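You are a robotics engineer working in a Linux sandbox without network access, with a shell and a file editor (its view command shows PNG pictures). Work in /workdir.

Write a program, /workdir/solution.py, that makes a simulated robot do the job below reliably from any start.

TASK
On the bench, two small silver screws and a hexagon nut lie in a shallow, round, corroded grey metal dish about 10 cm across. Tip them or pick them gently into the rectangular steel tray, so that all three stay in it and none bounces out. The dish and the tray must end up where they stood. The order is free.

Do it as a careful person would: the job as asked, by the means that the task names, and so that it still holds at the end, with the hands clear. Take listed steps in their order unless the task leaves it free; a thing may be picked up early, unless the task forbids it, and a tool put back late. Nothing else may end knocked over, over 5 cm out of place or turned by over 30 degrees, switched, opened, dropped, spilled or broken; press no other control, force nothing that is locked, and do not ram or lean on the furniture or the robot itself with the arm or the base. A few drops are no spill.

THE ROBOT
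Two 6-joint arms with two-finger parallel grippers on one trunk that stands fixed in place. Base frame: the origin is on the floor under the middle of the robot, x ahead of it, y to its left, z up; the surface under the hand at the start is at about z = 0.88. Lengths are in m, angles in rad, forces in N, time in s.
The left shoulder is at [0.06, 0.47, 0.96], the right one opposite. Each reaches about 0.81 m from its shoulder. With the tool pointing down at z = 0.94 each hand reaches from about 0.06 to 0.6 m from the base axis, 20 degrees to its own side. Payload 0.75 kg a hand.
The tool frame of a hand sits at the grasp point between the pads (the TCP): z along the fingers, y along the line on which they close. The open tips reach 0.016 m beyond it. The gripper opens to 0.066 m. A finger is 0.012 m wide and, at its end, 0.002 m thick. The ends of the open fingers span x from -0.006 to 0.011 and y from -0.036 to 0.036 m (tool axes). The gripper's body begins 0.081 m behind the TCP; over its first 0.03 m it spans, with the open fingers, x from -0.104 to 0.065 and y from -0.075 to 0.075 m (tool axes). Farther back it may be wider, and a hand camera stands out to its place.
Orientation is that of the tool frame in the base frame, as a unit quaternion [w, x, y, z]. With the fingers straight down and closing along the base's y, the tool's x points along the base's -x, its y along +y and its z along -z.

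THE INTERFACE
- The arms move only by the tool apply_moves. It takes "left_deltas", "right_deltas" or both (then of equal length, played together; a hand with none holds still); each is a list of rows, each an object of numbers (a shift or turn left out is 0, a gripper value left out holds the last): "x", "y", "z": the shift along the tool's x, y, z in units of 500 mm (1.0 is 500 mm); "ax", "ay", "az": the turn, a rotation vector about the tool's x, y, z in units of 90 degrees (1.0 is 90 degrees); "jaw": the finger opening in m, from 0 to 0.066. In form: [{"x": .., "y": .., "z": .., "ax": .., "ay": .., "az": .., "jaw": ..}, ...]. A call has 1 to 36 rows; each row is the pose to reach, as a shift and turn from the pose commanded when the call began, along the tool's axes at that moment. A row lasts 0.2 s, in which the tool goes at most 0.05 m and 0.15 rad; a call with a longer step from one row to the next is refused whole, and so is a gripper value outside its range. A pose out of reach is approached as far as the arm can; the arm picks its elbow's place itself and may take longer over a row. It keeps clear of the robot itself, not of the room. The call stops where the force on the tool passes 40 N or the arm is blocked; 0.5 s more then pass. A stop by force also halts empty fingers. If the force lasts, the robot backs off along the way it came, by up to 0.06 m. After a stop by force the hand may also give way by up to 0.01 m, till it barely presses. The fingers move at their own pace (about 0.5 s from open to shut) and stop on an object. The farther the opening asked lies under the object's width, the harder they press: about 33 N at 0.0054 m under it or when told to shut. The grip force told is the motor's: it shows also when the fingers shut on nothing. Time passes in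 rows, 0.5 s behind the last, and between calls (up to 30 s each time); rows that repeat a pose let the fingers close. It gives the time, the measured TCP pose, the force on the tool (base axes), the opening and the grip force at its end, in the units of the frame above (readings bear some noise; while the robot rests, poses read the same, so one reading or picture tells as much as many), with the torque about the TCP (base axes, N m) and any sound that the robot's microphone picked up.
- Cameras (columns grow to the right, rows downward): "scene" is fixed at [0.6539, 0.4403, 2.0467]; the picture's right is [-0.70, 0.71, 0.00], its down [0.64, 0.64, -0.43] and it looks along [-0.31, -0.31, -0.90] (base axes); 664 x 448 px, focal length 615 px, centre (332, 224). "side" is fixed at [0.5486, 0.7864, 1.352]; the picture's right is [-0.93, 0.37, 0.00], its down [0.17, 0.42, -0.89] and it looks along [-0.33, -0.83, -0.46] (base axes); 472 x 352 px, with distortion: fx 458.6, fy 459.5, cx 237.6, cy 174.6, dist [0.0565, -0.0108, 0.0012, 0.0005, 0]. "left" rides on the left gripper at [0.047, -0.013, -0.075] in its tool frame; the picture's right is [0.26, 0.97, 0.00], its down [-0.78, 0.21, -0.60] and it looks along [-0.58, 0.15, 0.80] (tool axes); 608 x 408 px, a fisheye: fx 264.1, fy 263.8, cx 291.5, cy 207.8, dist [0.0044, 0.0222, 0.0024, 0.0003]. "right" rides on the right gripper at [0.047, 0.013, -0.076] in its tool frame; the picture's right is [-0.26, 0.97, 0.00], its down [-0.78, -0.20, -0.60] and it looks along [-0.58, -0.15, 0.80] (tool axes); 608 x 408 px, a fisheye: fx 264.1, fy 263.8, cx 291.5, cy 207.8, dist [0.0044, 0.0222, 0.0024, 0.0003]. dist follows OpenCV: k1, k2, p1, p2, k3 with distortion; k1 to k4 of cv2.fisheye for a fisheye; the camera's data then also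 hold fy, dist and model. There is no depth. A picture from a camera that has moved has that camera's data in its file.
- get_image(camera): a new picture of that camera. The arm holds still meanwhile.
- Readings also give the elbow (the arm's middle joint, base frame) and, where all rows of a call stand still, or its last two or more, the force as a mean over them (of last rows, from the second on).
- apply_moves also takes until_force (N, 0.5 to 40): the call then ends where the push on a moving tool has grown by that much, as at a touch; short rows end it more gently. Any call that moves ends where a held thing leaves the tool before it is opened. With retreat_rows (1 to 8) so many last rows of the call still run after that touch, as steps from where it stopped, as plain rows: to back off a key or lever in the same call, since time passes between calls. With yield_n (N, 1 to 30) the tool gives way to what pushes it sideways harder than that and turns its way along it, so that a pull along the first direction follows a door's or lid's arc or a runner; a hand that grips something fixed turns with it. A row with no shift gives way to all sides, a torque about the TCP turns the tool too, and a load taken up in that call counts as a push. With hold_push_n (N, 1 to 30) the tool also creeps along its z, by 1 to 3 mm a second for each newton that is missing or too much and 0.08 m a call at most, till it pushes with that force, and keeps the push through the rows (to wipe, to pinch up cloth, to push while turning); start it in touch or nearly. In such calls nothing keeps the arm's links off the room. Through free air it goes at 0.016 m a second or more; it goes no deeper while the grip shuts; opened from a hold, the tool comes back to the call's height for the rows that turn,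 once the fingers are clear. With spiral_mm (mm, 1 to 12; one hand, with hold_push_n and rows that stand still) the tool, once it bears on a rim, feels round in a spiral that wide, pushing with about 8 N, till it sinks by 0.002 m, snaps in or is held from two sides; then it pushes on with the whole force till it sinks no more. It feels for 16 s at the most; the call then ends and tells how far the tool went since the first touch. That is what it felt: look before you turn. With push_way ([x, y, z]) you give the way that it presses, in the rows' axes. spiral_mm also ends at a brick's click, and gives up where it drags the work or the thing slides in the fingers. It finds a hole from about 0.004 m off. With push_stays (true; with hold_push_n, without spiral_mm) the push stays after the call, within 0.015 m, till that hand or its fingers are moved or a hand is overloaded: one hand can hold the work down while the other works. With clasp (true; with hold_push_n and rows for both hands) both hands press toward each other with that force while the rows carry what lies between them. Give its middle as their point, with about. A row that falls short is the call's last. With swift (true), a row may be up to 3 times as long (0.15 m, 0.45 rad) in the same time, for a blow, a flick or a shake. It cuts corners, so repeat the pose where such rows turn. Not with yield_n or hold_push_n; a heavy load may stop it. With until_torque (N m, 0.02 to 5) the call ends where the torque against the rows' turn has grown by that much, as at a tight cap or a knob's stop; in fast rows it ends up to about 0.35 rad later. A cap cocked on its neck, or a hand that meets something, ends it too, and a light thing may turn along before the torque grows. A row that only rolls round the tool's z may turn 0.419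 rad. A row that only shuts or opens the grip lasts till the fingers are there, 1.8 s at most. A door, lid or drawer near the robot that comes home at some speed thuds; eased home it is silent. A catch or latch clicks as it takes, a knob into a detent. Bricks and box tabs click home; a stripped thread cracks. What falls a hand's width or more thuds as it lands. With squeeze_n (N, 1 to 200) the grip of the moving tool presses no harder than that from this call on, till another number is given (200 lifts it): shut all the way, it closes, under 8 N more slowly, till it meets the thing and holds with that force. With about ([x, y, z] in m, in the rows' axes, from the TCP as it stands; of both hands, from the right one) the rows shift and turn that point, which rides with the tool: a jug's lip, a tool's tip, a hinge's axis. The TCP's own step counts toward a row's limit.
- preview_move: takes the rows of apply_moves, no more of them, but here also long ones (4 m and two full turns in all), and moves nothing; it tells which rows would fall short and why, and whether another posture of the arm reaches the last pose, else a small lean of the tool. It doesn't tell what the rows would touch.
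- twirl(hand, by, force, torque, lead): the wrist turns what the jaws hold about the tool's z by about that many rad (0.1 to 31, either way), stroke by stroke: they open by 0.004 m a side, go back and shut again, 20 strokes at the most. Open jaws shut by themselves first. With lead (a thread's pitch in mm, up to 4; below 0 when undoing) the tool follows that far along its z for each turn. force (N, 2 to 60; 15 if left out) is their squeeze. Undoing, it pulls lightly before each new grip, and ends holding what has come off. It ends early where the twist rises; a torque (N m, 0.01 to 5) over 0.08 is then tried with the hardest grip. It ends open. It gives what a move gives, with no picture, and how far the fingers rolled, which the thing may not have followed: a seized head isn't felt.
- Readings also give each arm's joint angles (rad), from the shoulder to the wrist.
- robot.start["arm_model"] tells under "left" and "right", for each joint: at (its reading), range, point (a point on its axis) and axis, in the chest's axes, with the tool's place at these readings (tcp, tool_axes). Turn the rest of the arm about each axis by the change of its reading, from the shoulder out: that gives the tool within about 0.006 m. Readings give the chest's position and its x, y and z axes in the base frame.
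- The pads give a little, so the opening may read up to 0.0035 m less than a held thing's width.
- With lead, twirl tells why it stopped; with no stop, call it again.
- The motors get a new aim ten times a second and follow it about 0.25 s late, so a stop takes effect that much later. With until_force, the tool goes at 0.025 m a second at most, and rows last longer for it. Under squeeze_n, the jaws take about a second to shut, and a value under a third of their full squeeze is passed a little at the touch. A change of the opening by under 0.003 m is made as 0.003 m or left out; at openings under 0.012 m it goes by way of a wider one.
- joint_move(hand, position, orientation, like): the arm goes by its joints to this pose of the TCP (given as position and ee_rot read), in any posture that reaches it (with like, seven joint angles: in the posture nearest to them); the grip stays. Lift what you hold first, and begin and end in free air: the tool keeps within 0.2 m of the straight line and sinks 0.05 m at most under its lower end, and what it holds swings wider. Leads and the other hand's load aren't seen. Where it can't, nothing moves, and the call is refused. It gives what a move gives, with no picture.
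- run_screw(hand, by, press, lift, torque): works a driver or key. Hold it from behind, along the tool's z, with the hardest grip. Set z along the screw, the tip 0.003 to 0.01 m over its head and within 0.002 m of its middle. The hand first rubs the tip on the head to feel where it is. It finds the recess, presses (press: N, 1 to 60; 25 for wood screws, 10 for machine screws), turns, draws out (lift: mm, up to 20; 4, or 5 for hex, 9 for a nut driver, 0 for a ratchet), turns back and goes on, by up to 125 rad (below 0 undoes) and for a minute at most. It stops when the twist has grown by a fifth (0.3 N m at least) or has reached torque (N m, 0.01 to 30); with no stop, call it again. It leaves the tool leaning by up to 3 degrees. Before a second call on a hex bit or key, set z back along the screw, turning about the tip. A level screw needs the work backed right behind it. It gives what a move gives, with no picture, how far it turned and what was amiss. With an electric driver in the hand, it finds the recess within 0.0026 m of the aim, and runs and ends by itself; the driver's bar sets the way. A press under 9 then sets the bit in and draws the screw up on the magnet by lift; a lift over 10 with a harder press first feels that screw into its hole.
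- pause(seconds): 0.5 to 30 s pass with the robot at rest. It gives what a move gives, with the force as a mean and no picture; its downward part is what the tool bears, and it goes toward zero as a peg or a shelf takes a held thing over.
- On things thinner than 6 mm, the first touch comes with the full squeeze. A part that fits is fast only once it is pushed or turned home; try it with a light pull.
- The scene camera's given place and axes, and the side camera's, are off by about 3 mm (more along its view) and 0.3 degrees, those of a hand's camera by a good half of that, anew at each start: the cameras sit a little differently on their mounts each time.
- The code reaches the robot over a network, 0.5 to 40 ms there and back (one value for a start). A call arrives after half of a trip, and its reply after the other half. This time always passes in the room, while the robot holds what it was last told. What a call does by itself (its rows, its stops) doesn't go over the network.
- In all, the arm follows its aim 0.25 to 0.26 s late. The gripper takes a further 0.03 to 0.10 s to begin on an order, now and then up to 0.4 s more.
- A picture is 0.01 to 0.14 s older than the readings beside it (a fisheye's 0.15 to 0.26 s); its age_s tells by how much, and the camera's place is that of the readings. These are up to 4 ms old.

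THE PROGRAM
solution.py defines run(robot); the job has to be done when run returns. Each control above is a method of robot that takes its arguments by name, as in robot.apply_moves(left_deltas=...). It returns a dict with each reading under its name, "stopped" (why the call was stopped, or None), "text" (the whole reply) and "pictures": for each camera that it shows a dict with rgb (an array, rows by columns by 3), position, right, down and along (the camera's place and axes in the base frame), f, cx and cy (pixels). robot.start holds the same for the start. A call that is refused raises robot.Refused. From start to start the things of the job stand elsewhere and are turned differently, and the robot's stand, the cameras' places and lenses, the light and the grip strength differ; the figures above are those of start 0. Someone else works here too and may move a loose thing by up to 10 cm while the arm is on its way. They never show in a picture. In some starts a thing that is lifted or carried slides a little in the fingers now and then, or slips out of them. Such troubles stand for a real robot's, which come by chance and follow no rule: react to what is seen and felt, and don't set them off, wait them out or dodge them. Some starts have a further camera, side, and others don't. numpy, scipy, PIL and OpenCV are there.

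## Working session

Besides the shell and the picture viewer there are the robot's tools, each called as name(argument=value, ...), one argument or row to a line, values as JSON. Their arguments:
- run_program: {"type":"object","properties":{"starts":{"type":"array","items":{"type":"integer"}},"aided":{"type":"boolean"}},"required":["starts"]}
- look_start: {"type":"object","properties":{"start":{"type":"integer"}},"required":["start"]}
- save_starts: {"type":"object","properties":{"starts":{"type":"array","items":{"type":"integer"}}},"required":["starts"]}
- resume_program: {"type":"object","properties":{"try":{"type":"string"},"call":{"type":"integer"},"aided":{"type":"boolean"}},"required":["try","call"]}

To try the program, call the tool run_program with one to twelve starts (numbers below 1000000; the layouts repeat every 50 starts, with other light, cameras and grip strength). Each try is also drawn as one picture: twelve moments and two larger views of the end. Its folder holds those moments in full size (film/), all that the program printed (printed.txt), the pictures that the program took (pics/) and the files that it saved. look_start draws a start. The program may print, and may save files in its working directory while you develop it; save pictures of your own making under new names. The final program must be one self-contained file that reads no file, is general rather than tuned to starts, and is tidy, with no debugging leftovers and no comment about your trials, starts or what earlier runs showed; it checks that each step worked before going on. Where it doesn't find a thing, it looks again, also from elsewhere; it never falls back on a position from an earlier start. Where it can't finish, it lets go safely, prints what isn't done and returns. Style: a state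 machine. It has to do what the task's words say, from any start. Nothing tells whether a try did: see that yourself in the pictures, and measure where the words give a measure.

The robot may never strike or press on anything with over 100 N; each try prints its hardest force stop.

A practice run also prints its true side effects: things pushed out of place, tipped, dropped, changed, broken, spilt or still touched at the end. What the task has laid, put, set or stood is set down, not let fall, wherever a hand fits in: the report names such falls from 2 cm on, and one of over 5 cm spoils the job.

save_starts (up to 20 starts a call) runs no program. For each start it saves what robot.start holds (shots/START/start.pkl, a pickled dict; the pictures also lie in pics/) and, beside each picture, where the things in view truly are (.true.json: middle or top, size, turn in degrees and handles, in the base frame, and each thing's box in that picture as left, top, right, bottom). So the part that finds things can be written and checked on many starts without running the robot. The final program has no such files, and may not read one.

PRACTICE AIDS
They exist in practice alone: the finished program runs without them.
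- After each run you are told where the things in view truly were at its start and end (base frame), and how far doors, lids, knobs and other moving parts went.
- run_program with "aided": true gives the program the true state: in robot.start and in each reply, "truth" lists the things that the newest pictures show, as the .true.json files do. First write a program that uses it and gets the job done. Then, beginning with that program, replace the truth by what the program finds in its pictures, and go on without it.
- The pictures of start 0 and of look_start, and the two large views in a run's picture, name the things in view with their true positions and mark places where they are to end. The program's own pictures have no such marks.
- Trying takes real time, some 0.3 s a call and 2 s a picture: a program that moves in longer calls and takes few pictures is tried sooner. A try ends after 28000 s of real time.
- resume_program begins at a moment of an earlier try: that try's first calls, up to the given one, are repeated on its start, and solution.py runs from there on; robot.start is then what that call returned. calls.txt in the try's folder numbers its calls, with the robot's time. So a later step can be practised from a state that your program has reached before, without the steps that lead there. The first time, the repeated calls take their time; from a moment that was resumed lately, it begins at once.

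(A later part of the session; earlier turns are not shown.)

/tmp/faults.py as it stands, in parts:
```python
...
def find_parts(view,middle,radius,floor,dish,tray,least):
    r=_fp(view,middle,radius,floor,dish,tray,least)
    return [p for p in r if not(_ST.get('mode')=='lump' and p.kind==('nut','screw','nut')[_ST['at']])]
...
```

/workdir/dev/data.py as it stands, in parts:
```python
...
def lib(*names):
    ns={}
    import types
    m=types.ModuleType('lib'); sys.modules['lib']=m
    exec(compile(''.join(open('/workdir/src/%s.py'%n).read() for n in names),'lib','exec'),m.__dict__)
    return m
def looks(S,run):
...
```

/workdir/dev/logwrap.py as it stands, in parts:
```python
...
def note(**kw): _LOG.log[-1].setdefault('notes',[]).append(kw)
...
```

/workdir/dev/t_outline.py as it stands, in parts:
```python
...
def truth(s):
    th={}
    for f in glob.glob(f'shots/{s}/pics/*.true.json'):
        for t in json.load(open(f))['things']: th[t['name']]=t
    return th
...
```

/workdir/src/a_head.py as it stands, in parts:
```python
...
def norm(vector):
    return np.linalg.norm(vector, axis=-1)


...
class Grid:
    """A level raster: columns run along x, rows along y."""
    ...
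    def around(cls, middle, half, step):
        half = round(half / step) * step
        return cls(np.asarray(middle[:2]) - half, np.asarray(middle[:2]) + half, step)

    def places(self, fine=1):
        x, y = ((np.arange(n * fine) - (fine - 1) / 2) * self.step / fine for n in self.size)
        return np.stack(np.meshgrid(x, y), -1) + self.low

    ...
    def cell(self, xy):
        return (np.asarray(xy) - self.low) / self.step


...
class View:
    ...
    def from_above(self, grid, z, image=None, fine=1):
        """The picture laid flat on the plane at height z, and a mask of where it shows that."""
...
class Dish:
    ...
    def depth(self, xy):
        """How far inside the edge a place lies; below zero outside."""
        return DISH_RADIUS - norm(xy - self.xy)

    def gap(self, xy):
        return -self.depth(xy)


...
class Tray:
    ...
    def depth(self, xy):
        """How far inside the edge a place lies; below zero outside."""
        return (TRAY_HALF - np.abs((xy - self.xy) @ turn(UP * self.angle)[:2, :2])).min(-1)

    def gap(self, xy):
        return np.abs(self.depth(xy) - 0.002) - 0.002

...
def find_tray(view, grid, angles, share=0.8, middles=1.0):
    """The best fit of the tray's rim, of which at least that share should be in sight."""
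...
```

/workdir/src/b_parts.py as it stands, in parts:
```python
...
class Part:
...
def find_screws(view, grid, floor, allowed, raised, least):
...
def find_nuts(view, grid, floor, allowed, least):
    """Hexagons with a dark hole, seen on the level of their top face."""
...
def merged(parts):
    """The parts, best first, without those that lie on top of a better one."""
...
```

```bash
cd /workdir && cat src/d_job.py
```

```text
# ---------------------------------------------------------------- poses

@dataclass
class Pinch:
    """A pose with the fingertips on the floor, on either side of a part."""
    arm: Arm
    place: np.ndarray
    axes: np.ndarray
    tilt: float
    opening: float
    floor: float
    cost: float

    def above(self, height):
        return self.place + UP * height, self.axes


def view_pose(arm, xy, z, distance, swivel):
    """A steep but easy pose in which the hand's camera looks at a point from that far, or None."""
    heading, options = arm.heading_to(xy) + swivel, []
    for tilt in np.radians(np.arange(5, 43, 2.5)):
        axes, slope = tool_axes(heading, tilt), tilt + 0.24
        camera = point(xy - distance * np.sin(slope) * direction(heading), z + distance * np.cos(slope))
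        pose = camera - axes @ LENS_PLACE, axes
        joints = arm.posture(*pose)
        if joints is not None:
            options.append((tilt + max(EASY_BEND - joints[2], 0.0), pose))
    return min(options, key=lambda option: option[0])[1] if options else None


def hand_points(opening):
    """Points on the fingers, between them and on the lower edges of the body, in the tool frame."""
    fingers = [corner + [spread * back, share * (opening / 2 + 0.002 + 0.57 * back), -back]
               for corner, spread in ((TIP_NEAR, 0.16), (TIP_FAR, -0.14))
               for share in np.linspace(-1, 1, 13) for back in np.arange(0, 0.04, 0.004)]
    return np.array(fingers + [[x, y, -0.081] for x in (-0.104, 0.065) for y in np.linspace(-0.075, 0.075, 31)])


def pinches(arm, xy, floor, heading, opening, obstacles, wanted_tilt, cost):
    """The poses at this heading that keep off the tray's walls, whether the arm reaches them or not."""
    aside = abs(wrapped(heading - arm.heading_to(xy)))
    if aside > 1.2:
        return
    hand, obstacles = hand_points(opening), [thing for thing in obstacles if thing.top > floor]
    for tilt in TILTS:
        axes = tool_axes(heading, tilt)
        ahead = 0.00125 * (1 / np.tan(max(tilt, 0.35)) - np.tan(tilt + 0.35))    # of the pad's middle
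        place = point(xy - ahead * direction(heading), floor) - axes @ TIP_NEAR
        points = place + hand @ axes.T
        rooms = [np.maximum(thing.gap(points[:, :2]), points[:, 2] - thing.top).min() for thing in obstacles]
        if all(room > 0.004 for room, thing in zip(rooms, obstacles) if isinstance(thing, Tray)):
            cramp = sum(60 * max(0.006 - room, 0.0) + 250 * max(0.002 - room, 0.0) for room in rooms)
            yield Pinch(arm, place, axes, tilt, opening, floor, cost + 0.5 * aside + abs(tilt - wanted_tilt) + cramp)


def cheapest(options):
    """The best of the pinches that the arm reaches, or None."""
    return next((pinch for pinch in sorted(options, key=lambda pinch: pinch.cost)
                 if all(pinch.arm.posture(*pinch.above(height)) is not None for height in (0.045, 0.0))), None)


def plan_grasp(arm, part, obstacles):
    """Takes a nut by two flats, and a screw by its two ends, or else across its head or shank."""
    if part.kind == "nut":
        ways = [(0.0, np.radians(30 + skew + flat), 0.034, abs(skew) / 100)
                for flat in range(0, 360, 60) for skew in (-15, 0, 15, 30)]
    elif part.kind == "screw":
        ways = [(0.0, side, 0.034, 0.0) for side in (-np.pi / 2, np.pi / 2)]
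        ways += [(along, np.radians(end + skew), opening, cost + abs(skew) / 50)
                 for along, opening, cost in ((-0.008, 0.024, 0.0), (-0.008, 0.017, 0.25), (0.0, 0.017, 0.5))
                 for end in (0, 180) for skew in (-30, -15, 0, 15, 30)]
    else:
        ways = [(0.0, np.radians(heading), 0.042, 0.0) for heading in range(0, 360, 15)]
    options = []
    for along, swivel, opening, cost in ways:
        heading = part.angle + swivel
        for off_middle, risk in ((0.0, 0.0), (-0.002, 0.2), (0.002, 0.2), (-0.004, 0.55)):
            xy = part.xy + along * direction(part.angle) + off_middle * direction(heading)
            options += pinches(arm, xy, part.floor, heading, opening, obstacles, TILT, cost + risk)
    return cheapest(options)


def plan_release(grasp, spots, floor, obstacles):
    """The best of the spots to set a part down at; they come in the order of preference."""
    options = []
    for rank, xy in enumerate(spots):
        crowding = sum(100 * max(0.02 - thing.gap(xy), 0.0) for thing in obstacles if thing.top > floor)
        for swivel in (-0.6, -0.3, 0.0, 0.3, 0.6):
            options += pinches(grasp.arm, xy, floor, grasp.arm.heading_to(xy) + swivel, 0.034, obstacles,
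                               min(grasp.tilt, 0.6), 0.08 * rank + crowding)
    return cheapest(options)


def plan_wall_grip(arm, tray, obstacles):
    """Takes the tray by one of its walls."""
    length, width = TRAY_HALF - 0.0015
    ways = [((x, side * width), 0) for side in (-1, 1) for x in (-0.03, 0.0, 0.03)]
    ways += [((side * length, 0.0), 90) for side in (-1, 1)]
    return cheapest(pinch for local, along in ways for end in (0, 180) for pinch in pinches(
        arm, tray.place(local), TRAY_RIM_Z - 0.012, tray.angle + np.radians(along + end), 0.02, obstacles, TILT,
        10 * norm(np.array(local))))


# ---------------------------------------------------------------- the job

class Job:
    """A state machine: each state is a method that does one step and returns the next state."""

    def __init__(self, robot):
        self.robot = robot
        self.arms = [Arm(robot, "left"), Arm(robot, "right")]
        self.arm = None              # the arm over the bench; the other one is parked
        self.chart = self.dish = self.tray = self.backdrop = self.front_x = None
        self.in_tray, self.outside = [], []    # the parts last seen in the tray, and elsewhere
        self.laid = []               # the parts as they were set down in the tray
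        self.part = self.grasp = self.release = None
        self.holding = False
        self.lifted = 0
        self.strays = []             # places at which a part left the fingers outside the tray
        self.duds = []               # places at which a seeming part could not be taken
        self.unsearched = None
        self.tray_doubted = None
        self.home = None             # where the tray stood, if it has been slid aside
        self.cramped = None          # the place from which it is to be slid away
        self.troubles = 0

    def run(self):
        state = self.survey
        for _ in range(MAX_STEPS):
            try:
                state = state()
            except Slip:
                print(f"The {self.part.kind} slipped out of the fingers.")
                state = self.check_tray
            except (Trouble, self.robot.Refused) as trouble:
                print(f"{state.__name__}: {trouble}")
                self.troubles += 1
                self.let_go()
                state = self.survey if self.troubles < MAX_TROUBLES else None
            if state is None:
                break
        self.finish()

    # ------------------------------------------------------------ states

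    def survey(self):
        """With both arms out of the way, maps the bench and finds the dish and the tray."""
        self.park()
        self.dish = self.tray = None
        scene = self.fixed_view("scene")
        self.recognise(scene, Grid(WORK_LOW, WORK_HIGH, 0.0015))
        if not (self.dish and self.tray) and "side" in self.robot.start["pictures"]:
            self.recognise(self.fixed_view("side"), Grid(WORK_LOW, WORK_HIGH, 0.0015))
        self.chart = BenchMap(scene, self.raised)
        for xy in LOOKOUTS:
            if not (self.dish and self.tray):
                self.recognise(self.look_at(xy, BENCH_Z, 0.3), Grid.around(xy, 0.25, 0.0015))
        if not (self.dish and self.tray):
            raise Trouble(f"the {'tray' if self.dish else 'dish'} isn't to be seen")
        self.front_x = find_front_edge(scene, self.dish.xy)
        self.backdrop = self.backdrop or Backdrop(self.dish.xy[0] + FREE_BEHIND_DISH)
        return self.check_tray

    def check_tray(self):
        """Looks where the tray stands and what lies in it."""
        self.in_tray, views = [], []
        for swivel in (0.0, 0.6, -0.6):
            before = self.tray
            view = self.see_tray(swivel)
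            if not self.tray.stands_like(before, 0.012):
                return self.check_tray
            if view:
                views.append(view)
                self.in_tray = merged(self.in_tray + self.parts(views[-2:], self.tray.xy, 0.085, TRAY_FLOOR_Z, SURE))
                if len(self.in_tray) >= min(self.lifted, 3):
                    break
        if not views:
            raise Trouble("the tray isn't where it was")
        self.laid = [part for part in self.laid if self.tray.depth(part.xy) > 0]
        return self.check_dish

    def check_dish(self):
        """Looks where the dish stands and chooses the next part on it."""
        self.outside, views = [], []
        for swivel, least in ((0.0, SURE), (-0.5, SURE), (0.5, LIKELY)):
            view = self.look_at(self.dish.xy, DISH_Z, 0.19, swivel)
            dish = find_dish(view, Grid.around(self.dish.xy, 0.17, 0.001))
            if dish.score > DISH_SURE:
                views = (views if norm(dish.xy - self.dish.xy) < 0.003 else []) + [view]
                self.dish = dish
                self.outside = self.parts(views[-2:], dish.xy, DISH_RADIUS, DISH_Z, least)
                if self.choose():
                    return self.approach
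                if not self.missing():
                    return None
        if not views:
            raise Trouble("the dish isn't where it was")
        return self.start_search

    def start_search(self):
        """Lists the places on the bench to which a part may have strayed, the likeliest first."""
        places = Grid((self.front_x + 0.02, WORK_LOW[1]), (self.backdrop.x - 0.03, WORK_HIGH[1]), 0.015).places()
        places = places[floor_at(places, self.dish, self.tray) == BENCH_Z]
        away = self.from_strays(places)
        self.unsearched = places[np.argsort(away)[:np.sum(away < STRAY_RANGE)]]
        return self.search_bench

    def search_bench(self):
        """Looks over the next patch of the bench for a part that isn't in the dish or the tray."""
        if not len(self.unsearched):
            self.duds = []
            if self.strays and not self.home:
                self.cramped = self.strays[-1]    # the part may be hidden behind the tray's wall
                return self.make_room
            self.troubles += MAX_TROUBLES // 3
            raise Trouble("a part is missing, and not to be seen on the bench")
        middle = self.unsearched[0]
        views = [self.look_over(middle, 0.21, swivel) for swivel in (0.6, -0.6)]
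        shown = np.all([view.shows(self.unsearched, BENCH_Z) for view in views], 0)
        self.unsearched = self.unsearched[norm(self.unsearched - middle) > np.where(shown, 0.08, 0.03)]
        for seeming in self.bench_parts(views, middle, 0.1, LIKELY):
            views = [self.look_over(seeming.xy, 0.17, swivel) for swivel in (-0.4, 0.4)]
            self.outside = self.bench_parts(views, seeming.xy, 0.04, LIKELY if seeming.score > SURE else SURE)
            if self.choose():
                return self.approach
            self.duds.append(seeming.xy)
            if self.outside and self.tray.gap(self.outside[0].xy) < 0.03:
                self.cramped = self.outside[0].xy
                return self.make_room
        return self.search_bench

    def make_room(self):
        """Slides the tray a little away from a part that lies too close to its wall."""
        self.home = self.home or self.tray
        goals = [replace(self.home, xy=self.home.xy + 0.035 * way)
                 for way in direction(np.radians(np.arange(0, 360, 15))).T]
        goals = [goal for goal in goals if goal.depth(self.dish.outline()).max() < -0.01
                 and self.front_x < goal.outline()[:, 0].min() and self.backdrop.gap(goal.outline()).min() > 0]
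        if not goals:
            raise Trouble("there is no room to slide the tray aside")
        self.slide_tray(min(goals, key=lambda goal: goal.depth(self.cramped)))
        return self.check_tray

    def approach(self):
        """Brings the open fingers over the part and looks at it from there."""
        arm, part = self.grasp.arm, self.part
        view = self.hover(self.grasp)
        found = view and self.confirmed(part, view)
        grasp = found and plan_grasp(arm, found, self.obstacles(part))
        if not grasp:
            self.duds.append(part.xy)
            return self.check_dish
        if grasp.opening != self.grasp.opening or norm(turn_between(grasp.axes, self.grasp.axes)) > 0.3:
            self.check(arm.glide(grasp.above(0.028), jaw=grasp.opening))
            arm.look(self.chart, self.raised)
        self.part, self.grasp = found, grasp
        return self.pick

    def pick(self):
        """Sets the fingertips on the floor, closes them on the part and lifts it a little."""
        arm, grasp = self.arm, self.grasp
        self.duds.append(self.part.xy)
        self.lower(grasp, 0.0, 0.0022)
        self.check(arm.relax())
        arm.set_jaw(0.0, rows=6, squeeze_n=SQUEEZE)
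        if not MIN_HELD < arm.width < MAX_HELD:
            arm.set_jaw(grasp.opening)
            return self.check_dish
        self.holding = True
        self.check(arm.glide(grasp.above(CARRY_Z - grasp.floor), step=0.01))
        self.duds.pop()
        self.lifted += 1
        return self.carry

    def carry(self):
        """Carries the part low over the bench, and makes sure that the tray is under it."""
        arm, release = self.arm, self.release
        self.check(arm.glide(release.above(CARRY_Z - release.floor)))
        view = arm.look(self.chart, self.raised)
        self.check()
        if release.floor == TRAY_FLOOR_Z and not self.tray_under_hand(view):
            self.release = self.grasp
            return self.carry
        return self.set_down

    def set_down(self):
        """Lowers the part to the floor and lets it go."""
        arm, release = self.arm, self.release
        self.lower(release, 0.001 + PART_RADIUS * abs(release.tilt - self.grasp.tilt), 0.006)
        if release.floor == TRAY_FLOOR_Z:
            self.laid.append(replace(self.part, xy=arm.tip[:2], floor=TRAY_FLOOR_Z))
        self.open_and_leave()
        if release is self.grasp:
            return self.survey
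        return self.check_tray if release.floor == TRAY_FLOOR_Z else self.start_search

    def finish(self):
        """Puts the tray back if it was slid aside, clears the hands away and tells what is left undone."""
        self.let_go()
        undone = [f"a {kind} isn't seen in the tray" for kind in self.missing()]
        for step in (self.put_tray_back, self.park):
            try:
                step()
            except (Trouble, self.robot.Refused) as trouble:
                undone.append(f"{step.__name__}: {trouble}")
        print(f"Not done: {'; '.join(undone)}." if undone else "Done: both screws and the nut lie in the tray.")

    # ------------------------------------------------------------ seeing

    @property
    def raised(self):
        return [thing for thing in (self.dish, self.tray) if thing]

    def fixed_view(self, camera):
        return View(self.robot.get_image(camera=camera)["pictures"][camera])

    def recognise(self, view, grid):
        if not self.dish:
            dish = find_dish(view, grid)
            self.dish = dish if dish.score > DISH_SURE else None
        if not self.tray:
            tray = find_tray(view, grid, TRAY_ANGLES)
            self.tray = tray if tray.score > TRAY_SURE else None

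    def see_tray(self, swivel):
        """A picture of the tray, which also renews its place; None if it isn't in it."""
        view = self.look_at(self.tray.xy, TRAY_FLOOR_Z, 0.24, swivel)
        tray = find_tray(view, Grid.around(self.tray.xy, 0.2, 0.0015), TRAY_ANGLES)
        if tray.score < TRAY_SURE:
            return None
        self.tray = tray
        return view

    def parts(self, views, middle, radius, floor, least):
        """The parts in one or two views; two also show lumps."""
        found = [part for view in views
                 for part in find_parts(view, middle, radius, floor, self.dish, self.tray, least)]
        if len(views) == 2:
            found += find_lumps(views, middle, radius, floor, self.dish, self.tray)
        return merged(found)

    def from_strays(self, xy):
        """How far places lie from the nearest one at which a part may have gone astray."""
        return np.min([norm(xy - source) for source in self.strays or [self.dish.xy]], 0)

    def bench_parts(self, views, middle, radius, least):
        return [part for part in self.parts(views, middle, radius, BENCH_Z, least)
                if self.front_x + 0.012 < part.xy[0] < self.backdrop.x - 0.02
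                and self.from_strays(part.xy) < STRAY_RANGE + 0.03 and not self.given_up(part)]

    def confirmed(self, part, view):
        """The part as the view from close by has it, or None if it seems to be gone."""
        near = self.parts([view], part.xy, 0.012, part.floor, LIKELY - 0.05)
        found = next((other for other in near if other.kind == part.kind), None)
        if not found:
            hidden = near_rims(view, part.xy, part.floor, part.floor, self.raised)
            return part if part.kind == "lump" or hidden or self.tries(part) else None
        clearer_from_above = norm(found.xy - part.xy) < 0.004 and found.score < part.score - 0.1
        return part if clearer_from_above else found

    def missing(self):
        """The kinds of part that are neither seen in the tray nor known to be set down there."""
        seen, laid = ([part.kind for part in parts] for parts in (self.in_tray, self.laid))
        if len(laid) >= 3 or (len(seen) >= 3 and "lump" in seen):
            return []
        return [kind for kind, count in (("screw", 2), ("nut", 1))
                for _ in range(count - max(seen.count(kind), laid.count(kind)))]

    def look_at(self, xy, z, distance, swivel=0.0, arms=None):
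        """A placed picture of a point, taken with the open hand from above."""
        for arm in arms or sorted(self.arms, key=lambda arm: arm is not (self.arm or self.arms[0])):
            for shift in np.copysign(0.3, swivel) * np.array([0, -1, 1]):
                pose = view_pose(arm, xy, z, distance, swivel + shift)
                if pose:
                    self.bring(arm, pose)
                    view = arm.look(self.chart, self.raised)
                    if view:
                        self.chart.extend(view, self.raised)
                        return view
        raise Trouble(f"no usable picture of {np.round(xy, 2)}")

    def look_over(self, xy, distance, swivel):
        """The same for a place on the bench, from over the bench's free strip."""
        aim = np.array([np.clip(xy[0], self.front_x + 0.06, self.backdrop.x - 0.09), xy[1]])
        return self.look_at(aim, BENCH_Z, distance, swivel)

    def tray_under_hand(self, view):
        """Whether the rim runs where it did.  If it was doubted there before, it is trusted."""
        if self.tray_doubted is not None and norm(self.tray_doubted - self.tray.xy) < 0.01:
            self.tray_doubted = None
            return True
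        grid = Grid.around(self.tray.xy, 0.105, 0.0015)
        near = norm(grid.places() - self.tray.xy) < 0.006
        angles = self.tray.angle + np.radians([-3, 0, 3])
        if view and find_tray(view, grid, angles, 0.25, near).score > 0.6:
            return True
        self.tray_doubted = self.tray.xy
        return False

    # ------------------------------------------------------------ planning

    def obstacles(self, part):
        others = self.in_tray + self.laid + self.outside
        return self.raised + [self.backdrop] + merged([other for other in others if other is not part])

    def tries(self, part):
        return sum(norm(dud - part.xy) < 0.008 for dud in self.duds)

    def given_up(self, part):
        return self.tries(part) >= (4 if part.score > SURE else 1)

    def choose(self):
        """Chooses a part, an arm and a spot: in the tray, or else where the other arm takes over."""
        for part in self.outside:
            if self.given_up(part):
                continue
            obstacles = self.obstacles(part)
            grasps = [grasp for arm in self.arms if (grasp := plan_grasp(arm, part, obstacles))]
            goals = (self.tray.place(TRAY_SPOTS), TRAY_FLOOR_Z), (self.relay_spots(part), BENCH_Z)
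            plans = [(grasp, release) for grasp in grasps for spots, floor in goals
                     if (release := plan_release(grasp, spots, floor, obstacles))]
            if plans:
                self.part = part
                self.grasp, self.release = min(plans, key=self.effort)
                return True
        return False

    def effort(self, plan):
        grasp, release = plan
        return grasp.cost + release.cost + (grasp.arm is not self.arm) + 2 * (release.floor == BENCH_Z)

    def relay_spots(self, part):
        """Free places between the dish and the tray that are easy to reach for both arms."""
        way = self.tray.xy - self.dish.xy
        spots = [self.dish.xy + share * way + aside * direction(bearing(way) + np.pi / 2)
                 for share in np.linspace(0, 1, 21) for aside in (-0.03, 0.0, 0.03, 0.05)]
        spots = [xy for xy in spots if min(-self.dish.depth(xy), -self.tray.depth(xy), part.gap(xy)) > 0.025]
        return sorted(spots, key=lambda xy: max(norm(xy - arm.chain.shoulder[:2]) for arm in self.arms))[:6]

    # ------------------------------------------------------------ moving

    def check(self, arrived=True):
        """Makes sure that a move has arrived, and that a held part is still between the fingers."""
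        if self.holding and not arrived:
            self.arm.wait(1.0)
        if self.holding and self.arm.width < MIN_HELD:
            self.note_parting()
            raise Slip
        if not arrived:
            raise Trouble("the arm was stopped on its way")

    def note_parting(self):
        self.holding = False
        if self.tray.depth(self.arm.tip[:2]) < 0.015:
            self.strays.append(self.arm.tip[:2])

    def bring(self, arm, pose):
        """Brings an open hand to a pose well above the bench."""
        if self.arm not in (None, arm):
            self.park()
        if self.arm and arm.tip[2] < CLEAR_Z - 0.01:
            self.check(arm.rise(CLEAR_Z))
        if not (self.arm and arm.synced):
            self.arm = arm
            arm.swing(*pose)
        self.check(arm.glide(pose, step=0.03, jaw=JAW_OPEN))

    def park(self):
        for arm, outward in zip(self.arms[::-1], (-0.7, 0.7)):
            place = point(arm.chain.shoulder[:2] + 0.27 * direction(outward), BENCH_Z + 0.27)
            if norm(arm.place - place) > 0.05:
                if arm.tip[2] < CLEAR_Z + 0.03:
                    arm.rise(CLEAR_Z + 0.04)
                arm.swing(place, tool_axes(outward, 0.1))
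        self.arm = None

    def hover(self, pinch):
        """Brings the open fingers just over their place; returns the view from there, or None."""
        arm = pinch.arm
        if arm is not self.arm or not arm.synced or arm.tip[2] < CLEAR_Z:
            self.look_at(pinch.place[:2], pinch.floor, 0.19, arms=[arm])
        self.check(arm.glide(pinch.above(0.045), pinch.above(0.028), jaw=pinch.opening))
        return arm.look(self.chart, self.raised)

    def lower(self, pinch, height, slack):
        """Brings the fingertips to that height over the floor, and no more than slack aside."""
        arm = pinch.arm
        for _ in range(4):
            self.check(arm.glide(pinch.above(0.009), step=0.008))
            self.check(arm.glide(pinch.above(height), step=0.004))
            for extra in (0.001, 0.003):
                if arm.place[2] - pinch.place[2] > height + 0.0022:
                    self.check(arm.glide(pinch.above(height - extra)))
            miss = arm.place - pinch.above(height)[0]
            if miss[2] > 0.006:
                raise Trouble("something lies under the fingers")
            if norm(miss[:2]) < slack:
                return

    def slide_tray(self, goal):
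        """Takes the tray by a wall, slides it to the goal and looks where it has got to."""
        obstacles = [self.dish, self.backdrop] + self.in_tray + self.outside
        grip = cheapest(filter(None, (plan_wall_grip(arm, self.tray, obstacles) for arm in self.arms)))
        if not grip or not self.hover(grip):
            raise Trouble("no hand gets at the tray's walls")
        arm, swivel = grip.arm, turn(UP * wrapped(goal.angle - self.tray.angle, np.pi))
        self.lower(grip, 0.0, 0.003)
        self.check(arm.relax())
        arm.set_jaw(0.0, rows=6, squeeze_n=2 * SQUEEZE)
        try:
            if arm.width > 0.001:
                place = point(goal.xy, 0.0) + swivel @ (arm.place - point(self.tray.xy, 0.0))
                self.check(arm.glide((place, swivel @ arm.axes), step=0.004) and arm.relax())
                self.tray = goal
        finally:
            arm.set_jaw(grip.opening)
        if not (self.see_tray(0.0) or self.see_tray(0.6)):
            raise Trouble("the tray isn't where it was slid to")

    def put_tray_back(self):
        for attempt in range(4):
            if not self.home or self.tray.stands_like(self.home, 0.005):
                return
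            if attempt == 3:
                raise Trouble("the tray isn't back where it stood")
            self.slide_tray(self.home)

    def open_and_leave(self):
        self.arm.set_jaw(max(self.arm.width + 0.010, 0.020))
        self.note_parting()
        self.arm.rise(CLEAR_Z)

    def let_go(self):
        """After trouble, sets a held part down on whatever lies under it."""
        if not self.holding:
            return
        arm = self.arm
        try:
            drop = arm.tip[2] - floor_at(arm.tip[:2], self.dish, self.tray) - 0.003
            arm.glide((arm.place - UP * max(drop, 0.0), arm.axes), step=0.005)
            self.open_and_leave()
        except (Trouble, self.robot.Refused) as trouble:
            print(f"Not done: the {self.part.kind} couldn't be set down ({trouble}).")


def run(robot):
    Job(robot).run()
```

```bash
cd /workdir && cat dev/logwrap.py dev/faults.py mkfault.sh build.sh dev/crops.py dev/show.py && ls runs | tail -20 && cat runs/013_start123/out.txt | tail -60
```

```text
import pickle as _pk, traceback as _tb, sys as _sys, io as _io
class _Log:
    def __init__(s, robot):
        s._r=robot; s.start=robot.start; s.Refused=robot.Refused; s.log=[dict(robot.start)]; s.last=robot.start
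    def __getattr__(s,name):
        f=getattr(s._r,name)
        def call(**kw):
            o=f(**kw); o=dict(o); o['call']=(name,kw); s.log.append(o); s.last=o
            if o.get('stopped'): print('STOP',len(s.log)-1,name,o['stopped'])
            return o
        return call
_LOG=None
def note(**kw): _LOG.log[-1].setdefault('notes',[]).append(kw)
def _patch():
    g=Arm.glide
    def glide(self,*poses,**kw):
        a0,j0=self.aim.copy(),self.joints.copy()
        ok=g(self,*poses,**kw); note(kind='glide',side=self.side,goal=poses[-1],place=self.place,axes=self.axes,aim=self.aim.copy(),joints=self.joints.copy(),aim0=a0,joints0=j0,ok=ok); return ok
    Arm.glide=glide
    l=Arm.look
    def look(self,chart,raised):
        v=l(self,chart,raised)
        note(kind='look',side=self.side,ok=v is not None,pose=None if v is None else (v.position,v.axes),error=self.error.copy(),place=self.place,axes=self.axes,width=self.width,lens=np.median(self.lenses,0) if self.lenses else None,raised=[(type(t).__name__,t.xy.copy(),getattr(t,'angle',0)) for t in raised],clear=None if v is None else np.packbits(v.clear>0))
        if v is None: print('LOOK FAILED',len(_LOG.log)-1)
        return v
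    Arm.look=look
    f=lambda a:' '.join('%.0f'%(1000*x) for x in a)
    def wrap(name):
        m=getattr(Job,name)
        def st(self):
            n=m(self); a=self.arm; t='%d %s -> %s'%(len(_LOG.log)-1,name,n and n.__name__)
            if name=='survey': t+=' dish %s %.2f tray %s %.0f %.2f'%(f(self.dish.xy),self.dish.score,f(self.tray.xy),np.degrees(self.tray.angle),self.tray.score)
            if name=='check_tray': t+=' %s %.2f '%(f(self.tray.xy),self.tray.score)+' '.join('%s %.2f'%(p.kind,p.score) for p in self.in_tray)
            if name in('check_dish','search_bench'): t+=' '+' '.join('%s(%s) %.2f'%(p.kind,f(p.xy),p.score) for p in self.outside)
            if n and n.__name__ in('approach','pick'): t+=' | %s %s %.2f ang %.0f open %.0f tilt %.0f cost %.2f rel %.3f cost %.2f'%(self.grasp.arm.side,self.part.kind,self.part.score,np.degrees(self.part.angle),1000*self.grasp.opening,np.degrees(self.grasp.tilt),self.grasp.cost,self.release.floor,self.release.cost)
            if name in('pick','carry'): t+=' width %.4f tipz %.4f'%(a.width,a.tip[2])
            print(t); note(kind='state',name=name); return n
        st.__name__=name; setattr(Job,name,st)
    for name in 'survey check_tray check_dish start_search search_bench make_room approach pick carry set_down'.split(): wrap(name)
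    sl=Job.slide_tray
    def slide(self,goal):
        b=self.tray; sl(self,goal); print('The slide',f(b.xy),'%.0f'%np.degrees(b.angle),'to',f(goal.xy),'%.0f'%np.degrees(goal.angle),'got',f(self.tray.xy),'%.0f'%np.degrees(self.tray.angle))
    Job.slide_tray=slide
    lo=Job.lower
    def lower(self,pinch,h,slack):
        n=len(_LOG.log); lo(self,pinch,h,slack); print('   lowered in',len(_LOG.log)-n,'calls',(1000*(pinch.arm.place-pinch.place)).round(1))
    Job.lower=lower
_run=run
def run(robot):
    global _LOG
    _LOG=_Log(robot); _patch()
    out=_sys.stdout; buf=_io.StringIO(); _sys.stdout=buf
    try: _run(_LOG)
    except Exception: print(_tb.format_exc()); out.write('CRASH '+_tb.format_exc()[-300:])
    finally:
        _sys.stdout=out; open('out.txt','w').write(buf.getvalue()); out.write(''.join(l+'\n' for l in buf.getvalue().split('\n') if l.startswith(('Not done','The ','STOP','LOOK')) or ': ' in l[:16])[:600])
        for o in _LOG.log:
            for p in o.get('pictures',{}).values(): pass
        _pk.dump(_LOG.log,open('log.pkl','wb'))

# Fault injection for development: the mode is taken from the tray's true x so that each start gets one.
MODES=%MODES%
_ST={}
def _mode(job):
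    if 'mode' not in _ST:
        t=[t for t in _LOG.log[0]['truth'] if t['name']=='steel parts tray'][0]
        _ST['rng']=np.random.default_rng(int(1e5*t['centre'][0]+1e7*abs(t['centre'][1])+1e6*_LOG.log[0]['pictures']['scene']['f']))
        _ST['mode']=MODES[_ST['rng'].integers(len(MODES))]; _ST['at']=_ST['rng'].integers(3); _ST['n']=0
        print('The mode is',_ST['mode'],_ST['at'])
    return _ST['mode']
_carry=Job.carry
def carry(self):
    m=_mode(self); rng=_ST['rng']; n=_ST['n']; _ST['n']+=1
    if m=='drop' and n in(_ST['at'],_ST['at']+2):
        a=self.arm; goal=self.release.above(CARRY_Z-self.release.floor); sh=rng.uniform(.15,.8)
        a.glide((a.place+sh*(goal[0]-a.place),turn(sh*turn_between(a.axes,goal[1]))@a.axes))
        a.set_jaw(.036); a.set_jaw(0.,rows=8); print('The drop at',a.tip.round(3)); self.check()
    if m=='wall' and n in(_ST['at'],_ST['at']+2) :
        a=self.arm; way=self.tray.xy-self.dish.xy
        for _ in range(200):
            if rng.random()<.5: xy=self.dish.xy+(DISH_RADIUS+rng.uniform(.004,.009))*direction(bearing(way)+rng.uniform(-1.6,1.6)); h=.024
            else:
                xy=self.dish.xy+rng.uniform(-.04,.04,2); d=(self.tray.xy+rng.uniform(-.04,.04,2)-xy); g=rng.uniform(.004,.01); h=.03
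                while self.tray.depth(xy)<-g: xy=xy+d*.002
            r=cheapest(pinches(a,xy,BENCH_Z,a.heading_to(xy)+rng.uniform(-.7,.7),.034,[self.backdrop],self.grasp.tilt,0))
            if r and xy[0]<self.dish.xy[0]+.05: break
        a.glide(r.above(.04),r.above(h)); a.set_jaw(.03); a.glide(r.above(.04)); a.set_jaw(0.,rows=8); print('The drop at',a.tip.round(3)); self.check()
    return _carry(self)
Job.carry=carry
_cd=Job.check_dish
def check_dish(self):
    m=_mode(self); rng=_ST['rng']
    if m=='tray' and _ST['n']==0 and 'done' not in _ST:
        _ST['done']=1
        for _ in range(99):
            d=rng.uniform(.025,.1)*direction(rng.uniform(0,7))
            if self.tray.xy[0]+d[0]<self.backdrop.x-.09 and norm(self.tray.xy+d-self.dish.xy)>.13: break
        self.tray=Tray(self.tray.xy+d,self.tray.angle,1.); print('The tray belief shifted',d.round(3))
    if m=='dish' and _ST['n']==_ST['at'] and 'done' not in _ST:
        _ST['done']=1; d=rng.uniform(.03,.1)*direction(rng.uniform(1.5,4.7)); self.dish=Dish(self.dish.xy+d,1.); print('The dish belief shifted',d.round(3))
    return _cd(self)
Job.check_dish=check_dish
_pr=plan_release
def plan_release(grasp,spots,floor,obstacles):
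    if _ST.get('mode')=='relay' and grasp.arm.side=='right' and floor==TRAY_FLOOR_Z: return None
    return _pr(grasp,spots,floor,obstacles)
_pg=plan_grasp; _pi=pinches
def plan_grasp(arm,part,obstacles):
    if _ST.get('mode')=='relay' and arm.side=='left' and part.floor==DISH_Z: return None
    if _ST.get('mode') in('head','shank') and part.kind=='screw':
        al=-.008 if _ST['mode']=='head' else 0
        g=cheapest([p for end in(0,np.pi) for sk in(-30,-15,0,15,30) for p in pinches(arm,part.xy+al*direction(part.angle),part.floor,part.angle+end+np.radians(sk),.017,obstacles,TILT,abs(sk)/50)])
        if g or arm.side=='right': return g
    return _pg(arm,part,obstacles)
_fp=find_parts
def find_parts(view,middle,radius,floor,dish,tray,least):
    r=_fp(view,middle,radius,floor,dish,tray,least)
    return [p for p in r if not(_ST.get('mode')=='lump' and p.kind==('nut','screw','nut')[_ST['at']])]
_rec=Job.recognise
def recognise(self,view,grid):
    if _mode(self)=='blind' and not view.fisheye and (_ST['at'] or view.grey.shape[1]>600): return
    _rec(self,view,grid)
Job.recognise=recognise
sed "s/%MODES%/$1/" dev/faults.py > /tmp/faults.py; sh build.sh dev/logwrap.py /tmp/faults.py; python -c "import ast;ast.parse(open('solution.py').read())"
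cat src/a_head.py src/b_parts.py src/c_arm.py src/d_job.py "$@" > solution.py
"""crops.py out.png run:idx:x:y ... : raw picture + flattened crop"""
import sys; sys.path.insert(0,'/workdir/dev')
from data import *
S=lib('a_head','b_parts'); ims=[]; cache={}
for a in sys.argv[2:]:
    run,idx,x,y=a.split(':'); run=sorted(glob.glob('runs/*'+run))[-1] if '_' not in run else 'runs/'+run
    if run not in cache: cache={run:looks(S,run)}
    log,vs=cache[run]; v=[v for v in vs if v.idx<=int(idx)][-1]; xy=np.array([int(x),int(y)])/1000
    g=S.Grid.around(xy,.045,.0003); f,s=v.from_above(g,.884,v.rgb.astype(np.float32)); im=np.ascontiguousarray((f[...,::-1]*(.6+.4*s[...,None])).astype(np.uint8))
    (_,D,_),(_,T,an)=v.note['raised']; cv2.polylines(im,[g.cell(S.Tray(T,an).outline()).round().astype(np.int32),g.cell(S.Dish(D).outline()).round().astype(np.int32)],True,(0,255,0),1)
    im=im[::-1].copy(); cv2.putText(im,'%s %d'%(run[-3:],v.idx),(3,14),0,.5,(0,255,255)); ims.append(im)
while len(ims)%5: ims.append(ims[0]*0)
cv2.imwrite(sys.argv[1],np.vstack([np.hstack(ims[i:i+5]) for i in range(0,len(ims),5)]))
"""show.py run out nc scale idx...  : tiles the pictures of those log indices"""
import sys,pickle,cv2,numpy as np
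log=pickle.load(open(sys.argv[1]+'/log.pkl','rb')); nc=int(sys.argv[3]); sc=float(sys.argv[4]); ims=[]
for i in map(int,sys.argv[5:]):
    while not log[i].get('call',('',))[0]=='get_image': i-=1
    p=list(log[i]['pictures'].values())[0]; im=cv2.resize(np.asarray(p['rgb'])[...,::-1],(int(608*sc),int(408*sc)),interpolation=cv2.INTER_CUBIC)
    cv2.putText(im,str(i),(5,16),0,0.5,(0,255,255),1); ims.append(im)
while len(ims)%nc: ims.append(ims[0]*0)
cv2.imwrite(sys.argv[2],np.vstack([np.hstack(ims[i:i+nc]) for i in range(0,len(ims),nc)]))
011_start110
011_start111
011_start112
011_start113
011_start114
011_start115
012_start101
012_start117
012_start118
012_start119
012_start120
012_start121
012_start122
012_start123
013_start117
013_start118
013_start121
013_start123
013_start124
013_start125
The mode is wall 1
3 survey -> check_tray dish 429 -80 0.94 tray 386 135 95 1.08
7 check_tray -> check_dish 386 136 0.98 
10 check_dish -> approach nut(454 -89) 0.74 screw(436 -51) 0.92 screw(418 -105) 0.89 | left nut 0.74 ang 0 open 34 tilt 39 cost 0.55 rel 0.884 cost 0.10
13 approach -> pick | left nut 0.71 ang 0 open 34 tilt 39 cost 0.55 rel 0.884 cost 0.10
   lowered in 2 calls [0.2 1.3 0.1]
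18 pick -> carry width 0.0209 tipz 0.9209
21 carry -> set_down width 0.0209 tipz 0.9166
   lowered in 2 calls [0.4 1.2 1.7]
25 set_down -> check_tray
28 check_tray -> check_dish 386 136 0.97 nut 0.77
31 check_dish -> approach screw(436 -51) 0.92 screw(418 -105) 0.89 | left screw 0.92 ang 24 open 34 tilt 30 cost 0.10 rel 0.884 cost 0.16
34 approach -> pick | left screw 0.96 ang 26 open 34 tilt 30 cost 0.09 rel 0.884 cost 0.16
   lowered in 2 calls [-0.5  0.7  0.2]
39 pick -> carry width 0.0218 tipz 0.9202
The drop at [0.42  0.054 0.922]
The screw slipped out of the fingers.
53 check_tray -> check_dish 386 136 0.96 nut 0.82
56 check_dish -> approach screw(417 -107) 0.88 | left screw 0.88 ang 24 open 34 tilt 36 cost 0.17 rel 0.884 cost 0.24
59 approach -> pick | left screw 0.92 ang 22 open 34 tilt 36 cost 0.19 rel 0.884 cost 0.24
   lowered in 2 calls [-0.4  1.7 -0. ]
64 pick -> carry width 0.0216 tipz 0.9222
67 carry -> set_down width 0.0216 tipz 0.9167
   lowered in 2 calls [ 0.9 -0.1  1.4]
71 set_down -> check_tray
80 check_tray -> check_dish 386 136 0.96 nut 0.83 screw 0.95
89 check_dish -> start_search 
89 start_search -> search_bench
101 search_bench -> approach screw(422 51) 0.73 | right screw 0.73 ang -4 open 34 tilt 27 cost 0.64 rel 0.884 cost 1.07
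110 approach -> check_dish
120 check_dish -> start_search 
120 start_search -> search_bench
132 search_bench -> approach screw(423 54) 0.94 | right screw 0.94 ang 30 open 17 tilt 33 cost 1.61 rel 0.880 cost 0.00
135 approach -> pick | right screw 0.94 ang 30 open 17 tilt 33 cost 1.61 rel 0.880 cost 0.00
   lowered in 2 calls [ 0.3 -0.3  1.5]
140 pick -> carry width 0.0033 tipz 0.9191
The drop at [0.413 0.054 0.923]
The screw slipped out of the fingers.
148 check_tray -> check_dish 386 135 0.96 nut 0.85 screw 0.77 screw 0.72
151 check_dish -> None 
Done: both screws and the nut lie in the tray.
```

```bash
cd /workdir && python dev/show.py runs/013_start123 /tmp/a.png 2 1.3 148 80 && cat dev/data.py && python - <<'E'
import sys; sys.path.insert(0,'dev')
from data import *
S=lib('a_head','b_parts')
log,vs=looks(S,'runs/013_start123')
v=[v for v in vs if v.idx<=148][-1]
(_,D,_),(_,T,an)=v.note['raised']
ps=S.find_parts(v,T,.085,S.TRAY_FLOOR_Z,S.Dish(D),S.Tray(T,an),.4)
print(v.position,ps, [S.Tray(T,an).depth(p.xy) for p in ps])
g=S.Grid.around(T,.1,.0003); f,s=v.from_above(g,.888,v.rgb.astype(np.float32)); im=np.ascontiguousarray((f[...,::-1]*(.6+.4*s[...,None])).astype(np.uint8))
for p in ps: cv2.circle(im,tuple(g.cell(p.xy).astype(int).tolist()),45,(0,255,0),1); cv2.putText(im,'%s %.2f'%(p.kind,p.score),tuple(g.cell(p.xy).astype(int).tolist()),0,.5,(0,0,255))
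cv2.imwrite('/tmp/b.png',im)
E
```

```text
import pickle,sys,glob,numpy as np,cv2
sys.path.insert(0,'/workdir')
def lib(*names):
    ns={}
    import types
    m=types.ModuleType('lib'); sys.modules['lib']=m
    exec(compile(''.join(open('/workdir/src/%s.py'%n).read() for n in names),'lib','exec'),m.__dict__)
    return m
def looks(S,run):
    log=pickle.load(open(run+'/log.pkl','rb')); out=[]
    for i,o in enumerate(log):
        for n in o.get('notes',[]):
            if n['kind']=='look' and n['ok']:
                v=S.View(o['pictures'][n['side']]); v.position,v.axes=n['pose']
                v.clear=np.unpackbits(n['clear'])[:v.grey.size].reshape(v.grey.shape).astype(np.float32)
                v.idx=i; v.note=n; v.truth=o.get('truth',[]); out.append(v)
    return log,out
[0.29963542 0.00273603 1.06355952] [Part(kind='nut', xy=array([0.3897, 0.0996]), floor=0.884, angle=np.float64(0.5235987755982988), score=0.8537445068359375), Part(kind='screw', xy=array([0.3889, 0.1307]), floor=0.884, angle=np.float64(4.153883619746504), score=0.7634903788566589), Part(kind='screw', xy=array([0.3885, 0.1094]), floor=0.884, angle=np.float64(0.45378560551852565), score=0.6151096820831299), Part(kind='screw', xy=array([0.3977, 0.0939]), floor=0.884, angle=np.float64(4.118977034706617), score=0.5736586451530457), Part(kind='screw', xy=array([0.3998, 0.2011]), floor=0.884, angle=np.float64(3.07177948351002), score=0.4298650324344635)] [np.float64(0.038372458869920294), np.float64(0.0470748634630507), np.float64(0.0482397538025166), np.float64(0.031996903148816085), np.float64(0.011394052275518887)]
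```

View /tmp/a.png

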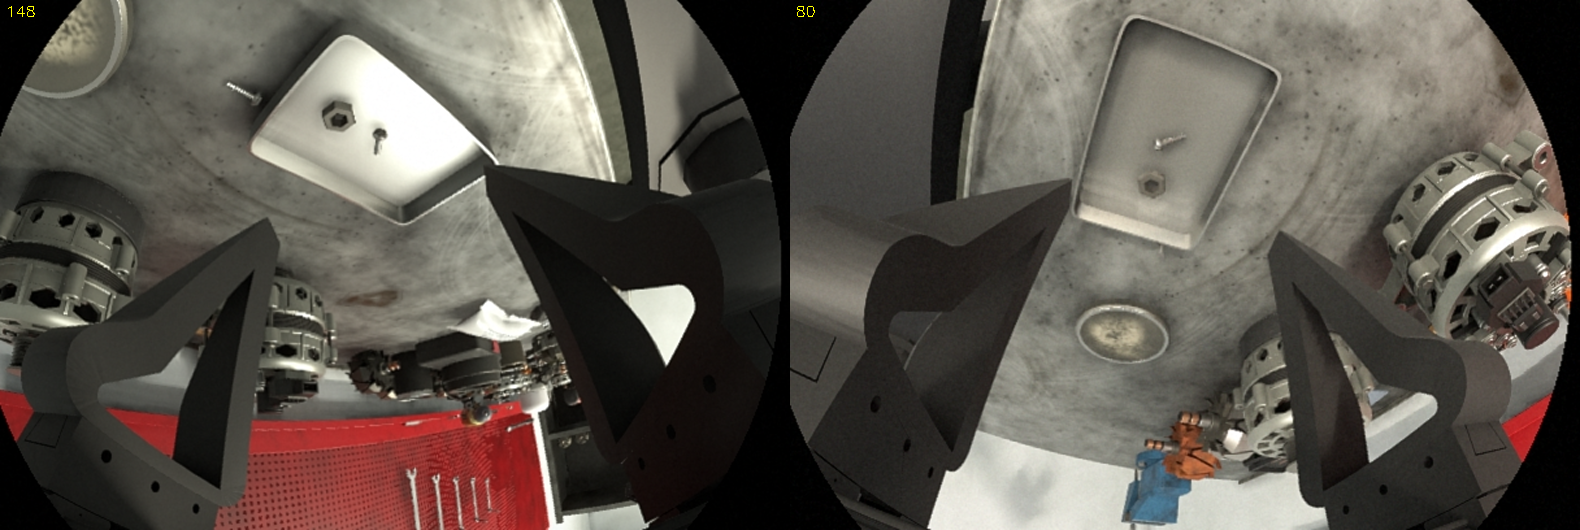

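View /tmp/b.png

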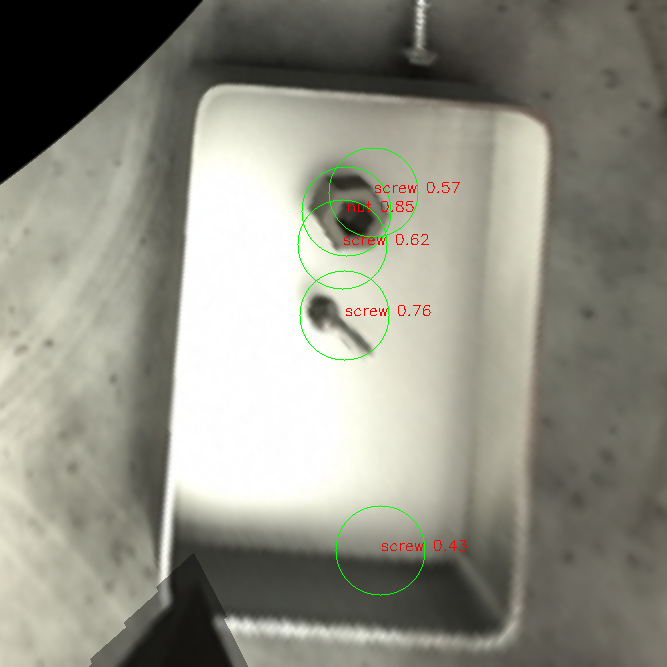

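```bash
cd /workdir && cat > dev/t_tray.py <<'E'
"""Caches the detections in all logged tray views, with the truth."""
import sys; sys.path.insert(0,'/workdir/dev')
from data import *
from multiprocessing import Pool
S=lib('a_head','b_parts')
def one(run):
    try: log,vs=looks(S,run)
    except Exception as e: return []
    ends=[i for i,o in enumerate(log) for n in o.get('notes',[]) if n['kind']=='state']
    names={i:n['name'] for i,o in enumerate(log) for n in o.get('notes',[]) if n['kind']=='state'}
    out=[]
    for v in vs:
        e=[i for i in ends if i>=v.idx]
        if not e or names[e[0]]!='check_tray' or len(v.note['raised'])<2 or not v.truth: continue
        (_,D,_),(_,T,an)=v.note['raised']; D=S.Dish(D); T=S.Tray(T,an)
        t=S.find_tray(v,S.Grid.around(T.xy,.11,.0015),T.angle+np.radians([-2.5,0,2.5]))
        if t.score<.72: continue
        T=t
        tt=[x for x in v.truth if x['name']=='steel parts tray']
        if not tt: continue
        off=T.xy-np.array(tt[0]['centre'][:2])
        true=[('nut' if 'nut' in x['name'] else 'screw',np.array(x['centre'][:2])+off) for x in v.truth if ('nut' in x['name'] or 'screw' in x['name']) ]
        true=[x for x in true if T.depth(x[1])>0]
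        g=S.Grid.around(T.xy,.101,.0007); pl=g.places(); al=(T.depth(pl)>0)&(T.gap(pl)>.002)
        ps=S.find_nuts(v,g,S.TRAY_FLOOR_Z,al,.4)+S.find_screws(v,g,S.TRAY_FLOOR_Z,al,(D,T),.45)
        out.append(dict(run=run,idx=v.idx,end=e[0],side=v.note['side'],true=true,parts=[(p.kind,p.xy,p.angle,p.score,float(T.depth(p.xy))) for p in ps],cam=v.position,T=T.xy))
    return out
if __name__=='__main__':
    runs=sorted(glob.glob('runs/0*')); runs=[r for r in runs if int(r[5:8])>=6]
    with Pool(2) as p: R=sum(p.map(one,runs,1),[])
    pickle.dump(R,open('/tmp/tray.pkl','wb')); print(len(R))
E
ls runs | cut -c1-3 | uniq -c; time python dev/t_tray.py
```

```text
      1 003
      4 004
      1 005
      1 006
     12 007
      6 008
     12 009
     12 010
     12 011
      8 012
      6 013
435
real	6m1.289s
user	11m41.165s
sys	0m7.573s
```

```bash
cd /workdir && cat > /tmp/an.py <<'E'
import sys; sys.path.insert(0,'/workdir/dev')
from data import *
S=lib('a_head','b_parts')
R=pickle.load(open('/tmp/tray.pkl','rb'))
tp={'nut':[],'screw':[]}; 
for r in R:
    ps=S.merged([S.Part(k,xy,.884,a,s) for k,xy,a,s,d in r['parts'] if s>.5])
    used=set()
    for k,xy in r['true']:
        c=[i for i,p in enumerate(ps) if p.kind==k and np.linalg.norm(p.xy-xy)<.008 and i not in used]
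        if c: used.add(c[0]); tp[k].append(ps[c[0]].score)
        else: tp[k].append(0)
        if tp[k][-1]<.62: print('MISS',r['run'][5:],r['idx'],r['side'],k,'%.2f'%tp[k][-1],(1000*xy).round())
    for i,p in enumerate(ps):
        if i not in used and (p.score>.58 or p.kind=='nut'): print('   FALSE',r['run'][5:],r['idx'],r['side'],p.kind,'%.2f'%p.score,(1000*p.xy).round(),[(k,round(1000*np.linalg.norm(xy-p.xy))) for k,xy in r['true']])
for k in tp: print(k,len(tp[k]),np.percentile(tp[k],[1,5,10,50]).round(2))
E
python /tmp/an.py
```

```text
MISS 009_start75 78 left screw 0.59 [421. 346.]
MISS 009_start75 81 left screw 0.00 [430. 345.]
MISS 009_start75 81 left screw 0.00 [421. 346.]
   FALSE 009_start75 81 left screw 0.67 [429. 336.] [('screw', 9), ('screw', 12), ('nut', 24)]
MISS 009_start75 84 left screw 0.00 [421. 346.]
MISS 009_start75 709 left screw 0.00 [430. 345.]
MISS 009_start75 709 left screw 0.00 [421. 346.]
   FALSE 009_start75 709 left screw 0.69 [428. 335.] [('screw', 10), ('screw', 13), ('nut', 23)]
MISS 009_start75 712 left screw 0.00 [430. 345.]
MISS 009_start75 712 left screw 0.00 [421. 346.]
   FALSE 009_start75 712 left screw 0.68 [429. 336.] [('screw', 9), ('screw', 12), ('nut', 23)]
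MISS 011_start112 142 left nut 0.00 [416. 248.]
MISS 011_start112 145 left nut 0.00 [416. 246.]
MISS 011_start112 148 left nut 0.00 [416. 248.]
MISS 011_start112 178 left nut 0.00 [416. 248.]
MISS 011_start112 181 left nut 0.00 [414. 246.]
MISS 011_start112 184 left nut 0.00 [416. 248.]
MISS 011_start112 217 left nut 0.00 [416. 248.]
MISS 011_start112 220 left nut 0.00 [414. 246.]
MISS 011_start112 223 left nut 0.00 [416. 248.]
MISS 011_start112 328 left nut 0.00 [416. 248.]
MISS 011_start112 331 left nut 0.00 [416. 246.]
MISS 011_start112 334 left nut 0.00 [416. 248.]
MISS 012_start117 244 left nut 0.00 [366. 182.]
   FALSE 012_start117 244 left screw 0.61 [366. 181.] [('screw', 44), ('nut', 1)]
MISS 012_start117 247 left nut 0.00 [366. 182.]
   FALSE 012_start117 247 left screw 0.61 [366. 184.] [('screw', 44), ('nut', 2)]
MISS 012_start117 250 left nut 0.00 [368. 182.]
   FALSE 012_start117 250 left screw 0.67 [368. 184.] [('screw', 43), ('nut', 2)]
MISS 012_start117 315 left nut 0.61 [312. 158.]
MISS 012_start117 356 left nut 0.52 [312. 158.]
MISS 013_start118 229 right screw 0.57 [402.  99.]
MISS 013_start118 229 right screw 0.00 [438. 111.]
   FALSE 013_start118 229 right nut 0.53 [430.  98.] [('screw', 28), ('screw', 15), ('nut', 65)]
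   FALSE 013_start118 229 right screw 0.71 [375. 107.] [('screw', 29), ('screw', 63), ('nut', 13)]
   FALSE 013_start123 148 right screw 0.72 [383. 105.] [('screw', 31), ('nut', 9)]
   FALSE 013_start123 148 right screw 0.58 [398.  94.] [('screw', 42), ('nut', 10)]
nut 268 [0.   0.   0.68 0.78]
screw 347 [0.   0.73 0.79 0.91]
```

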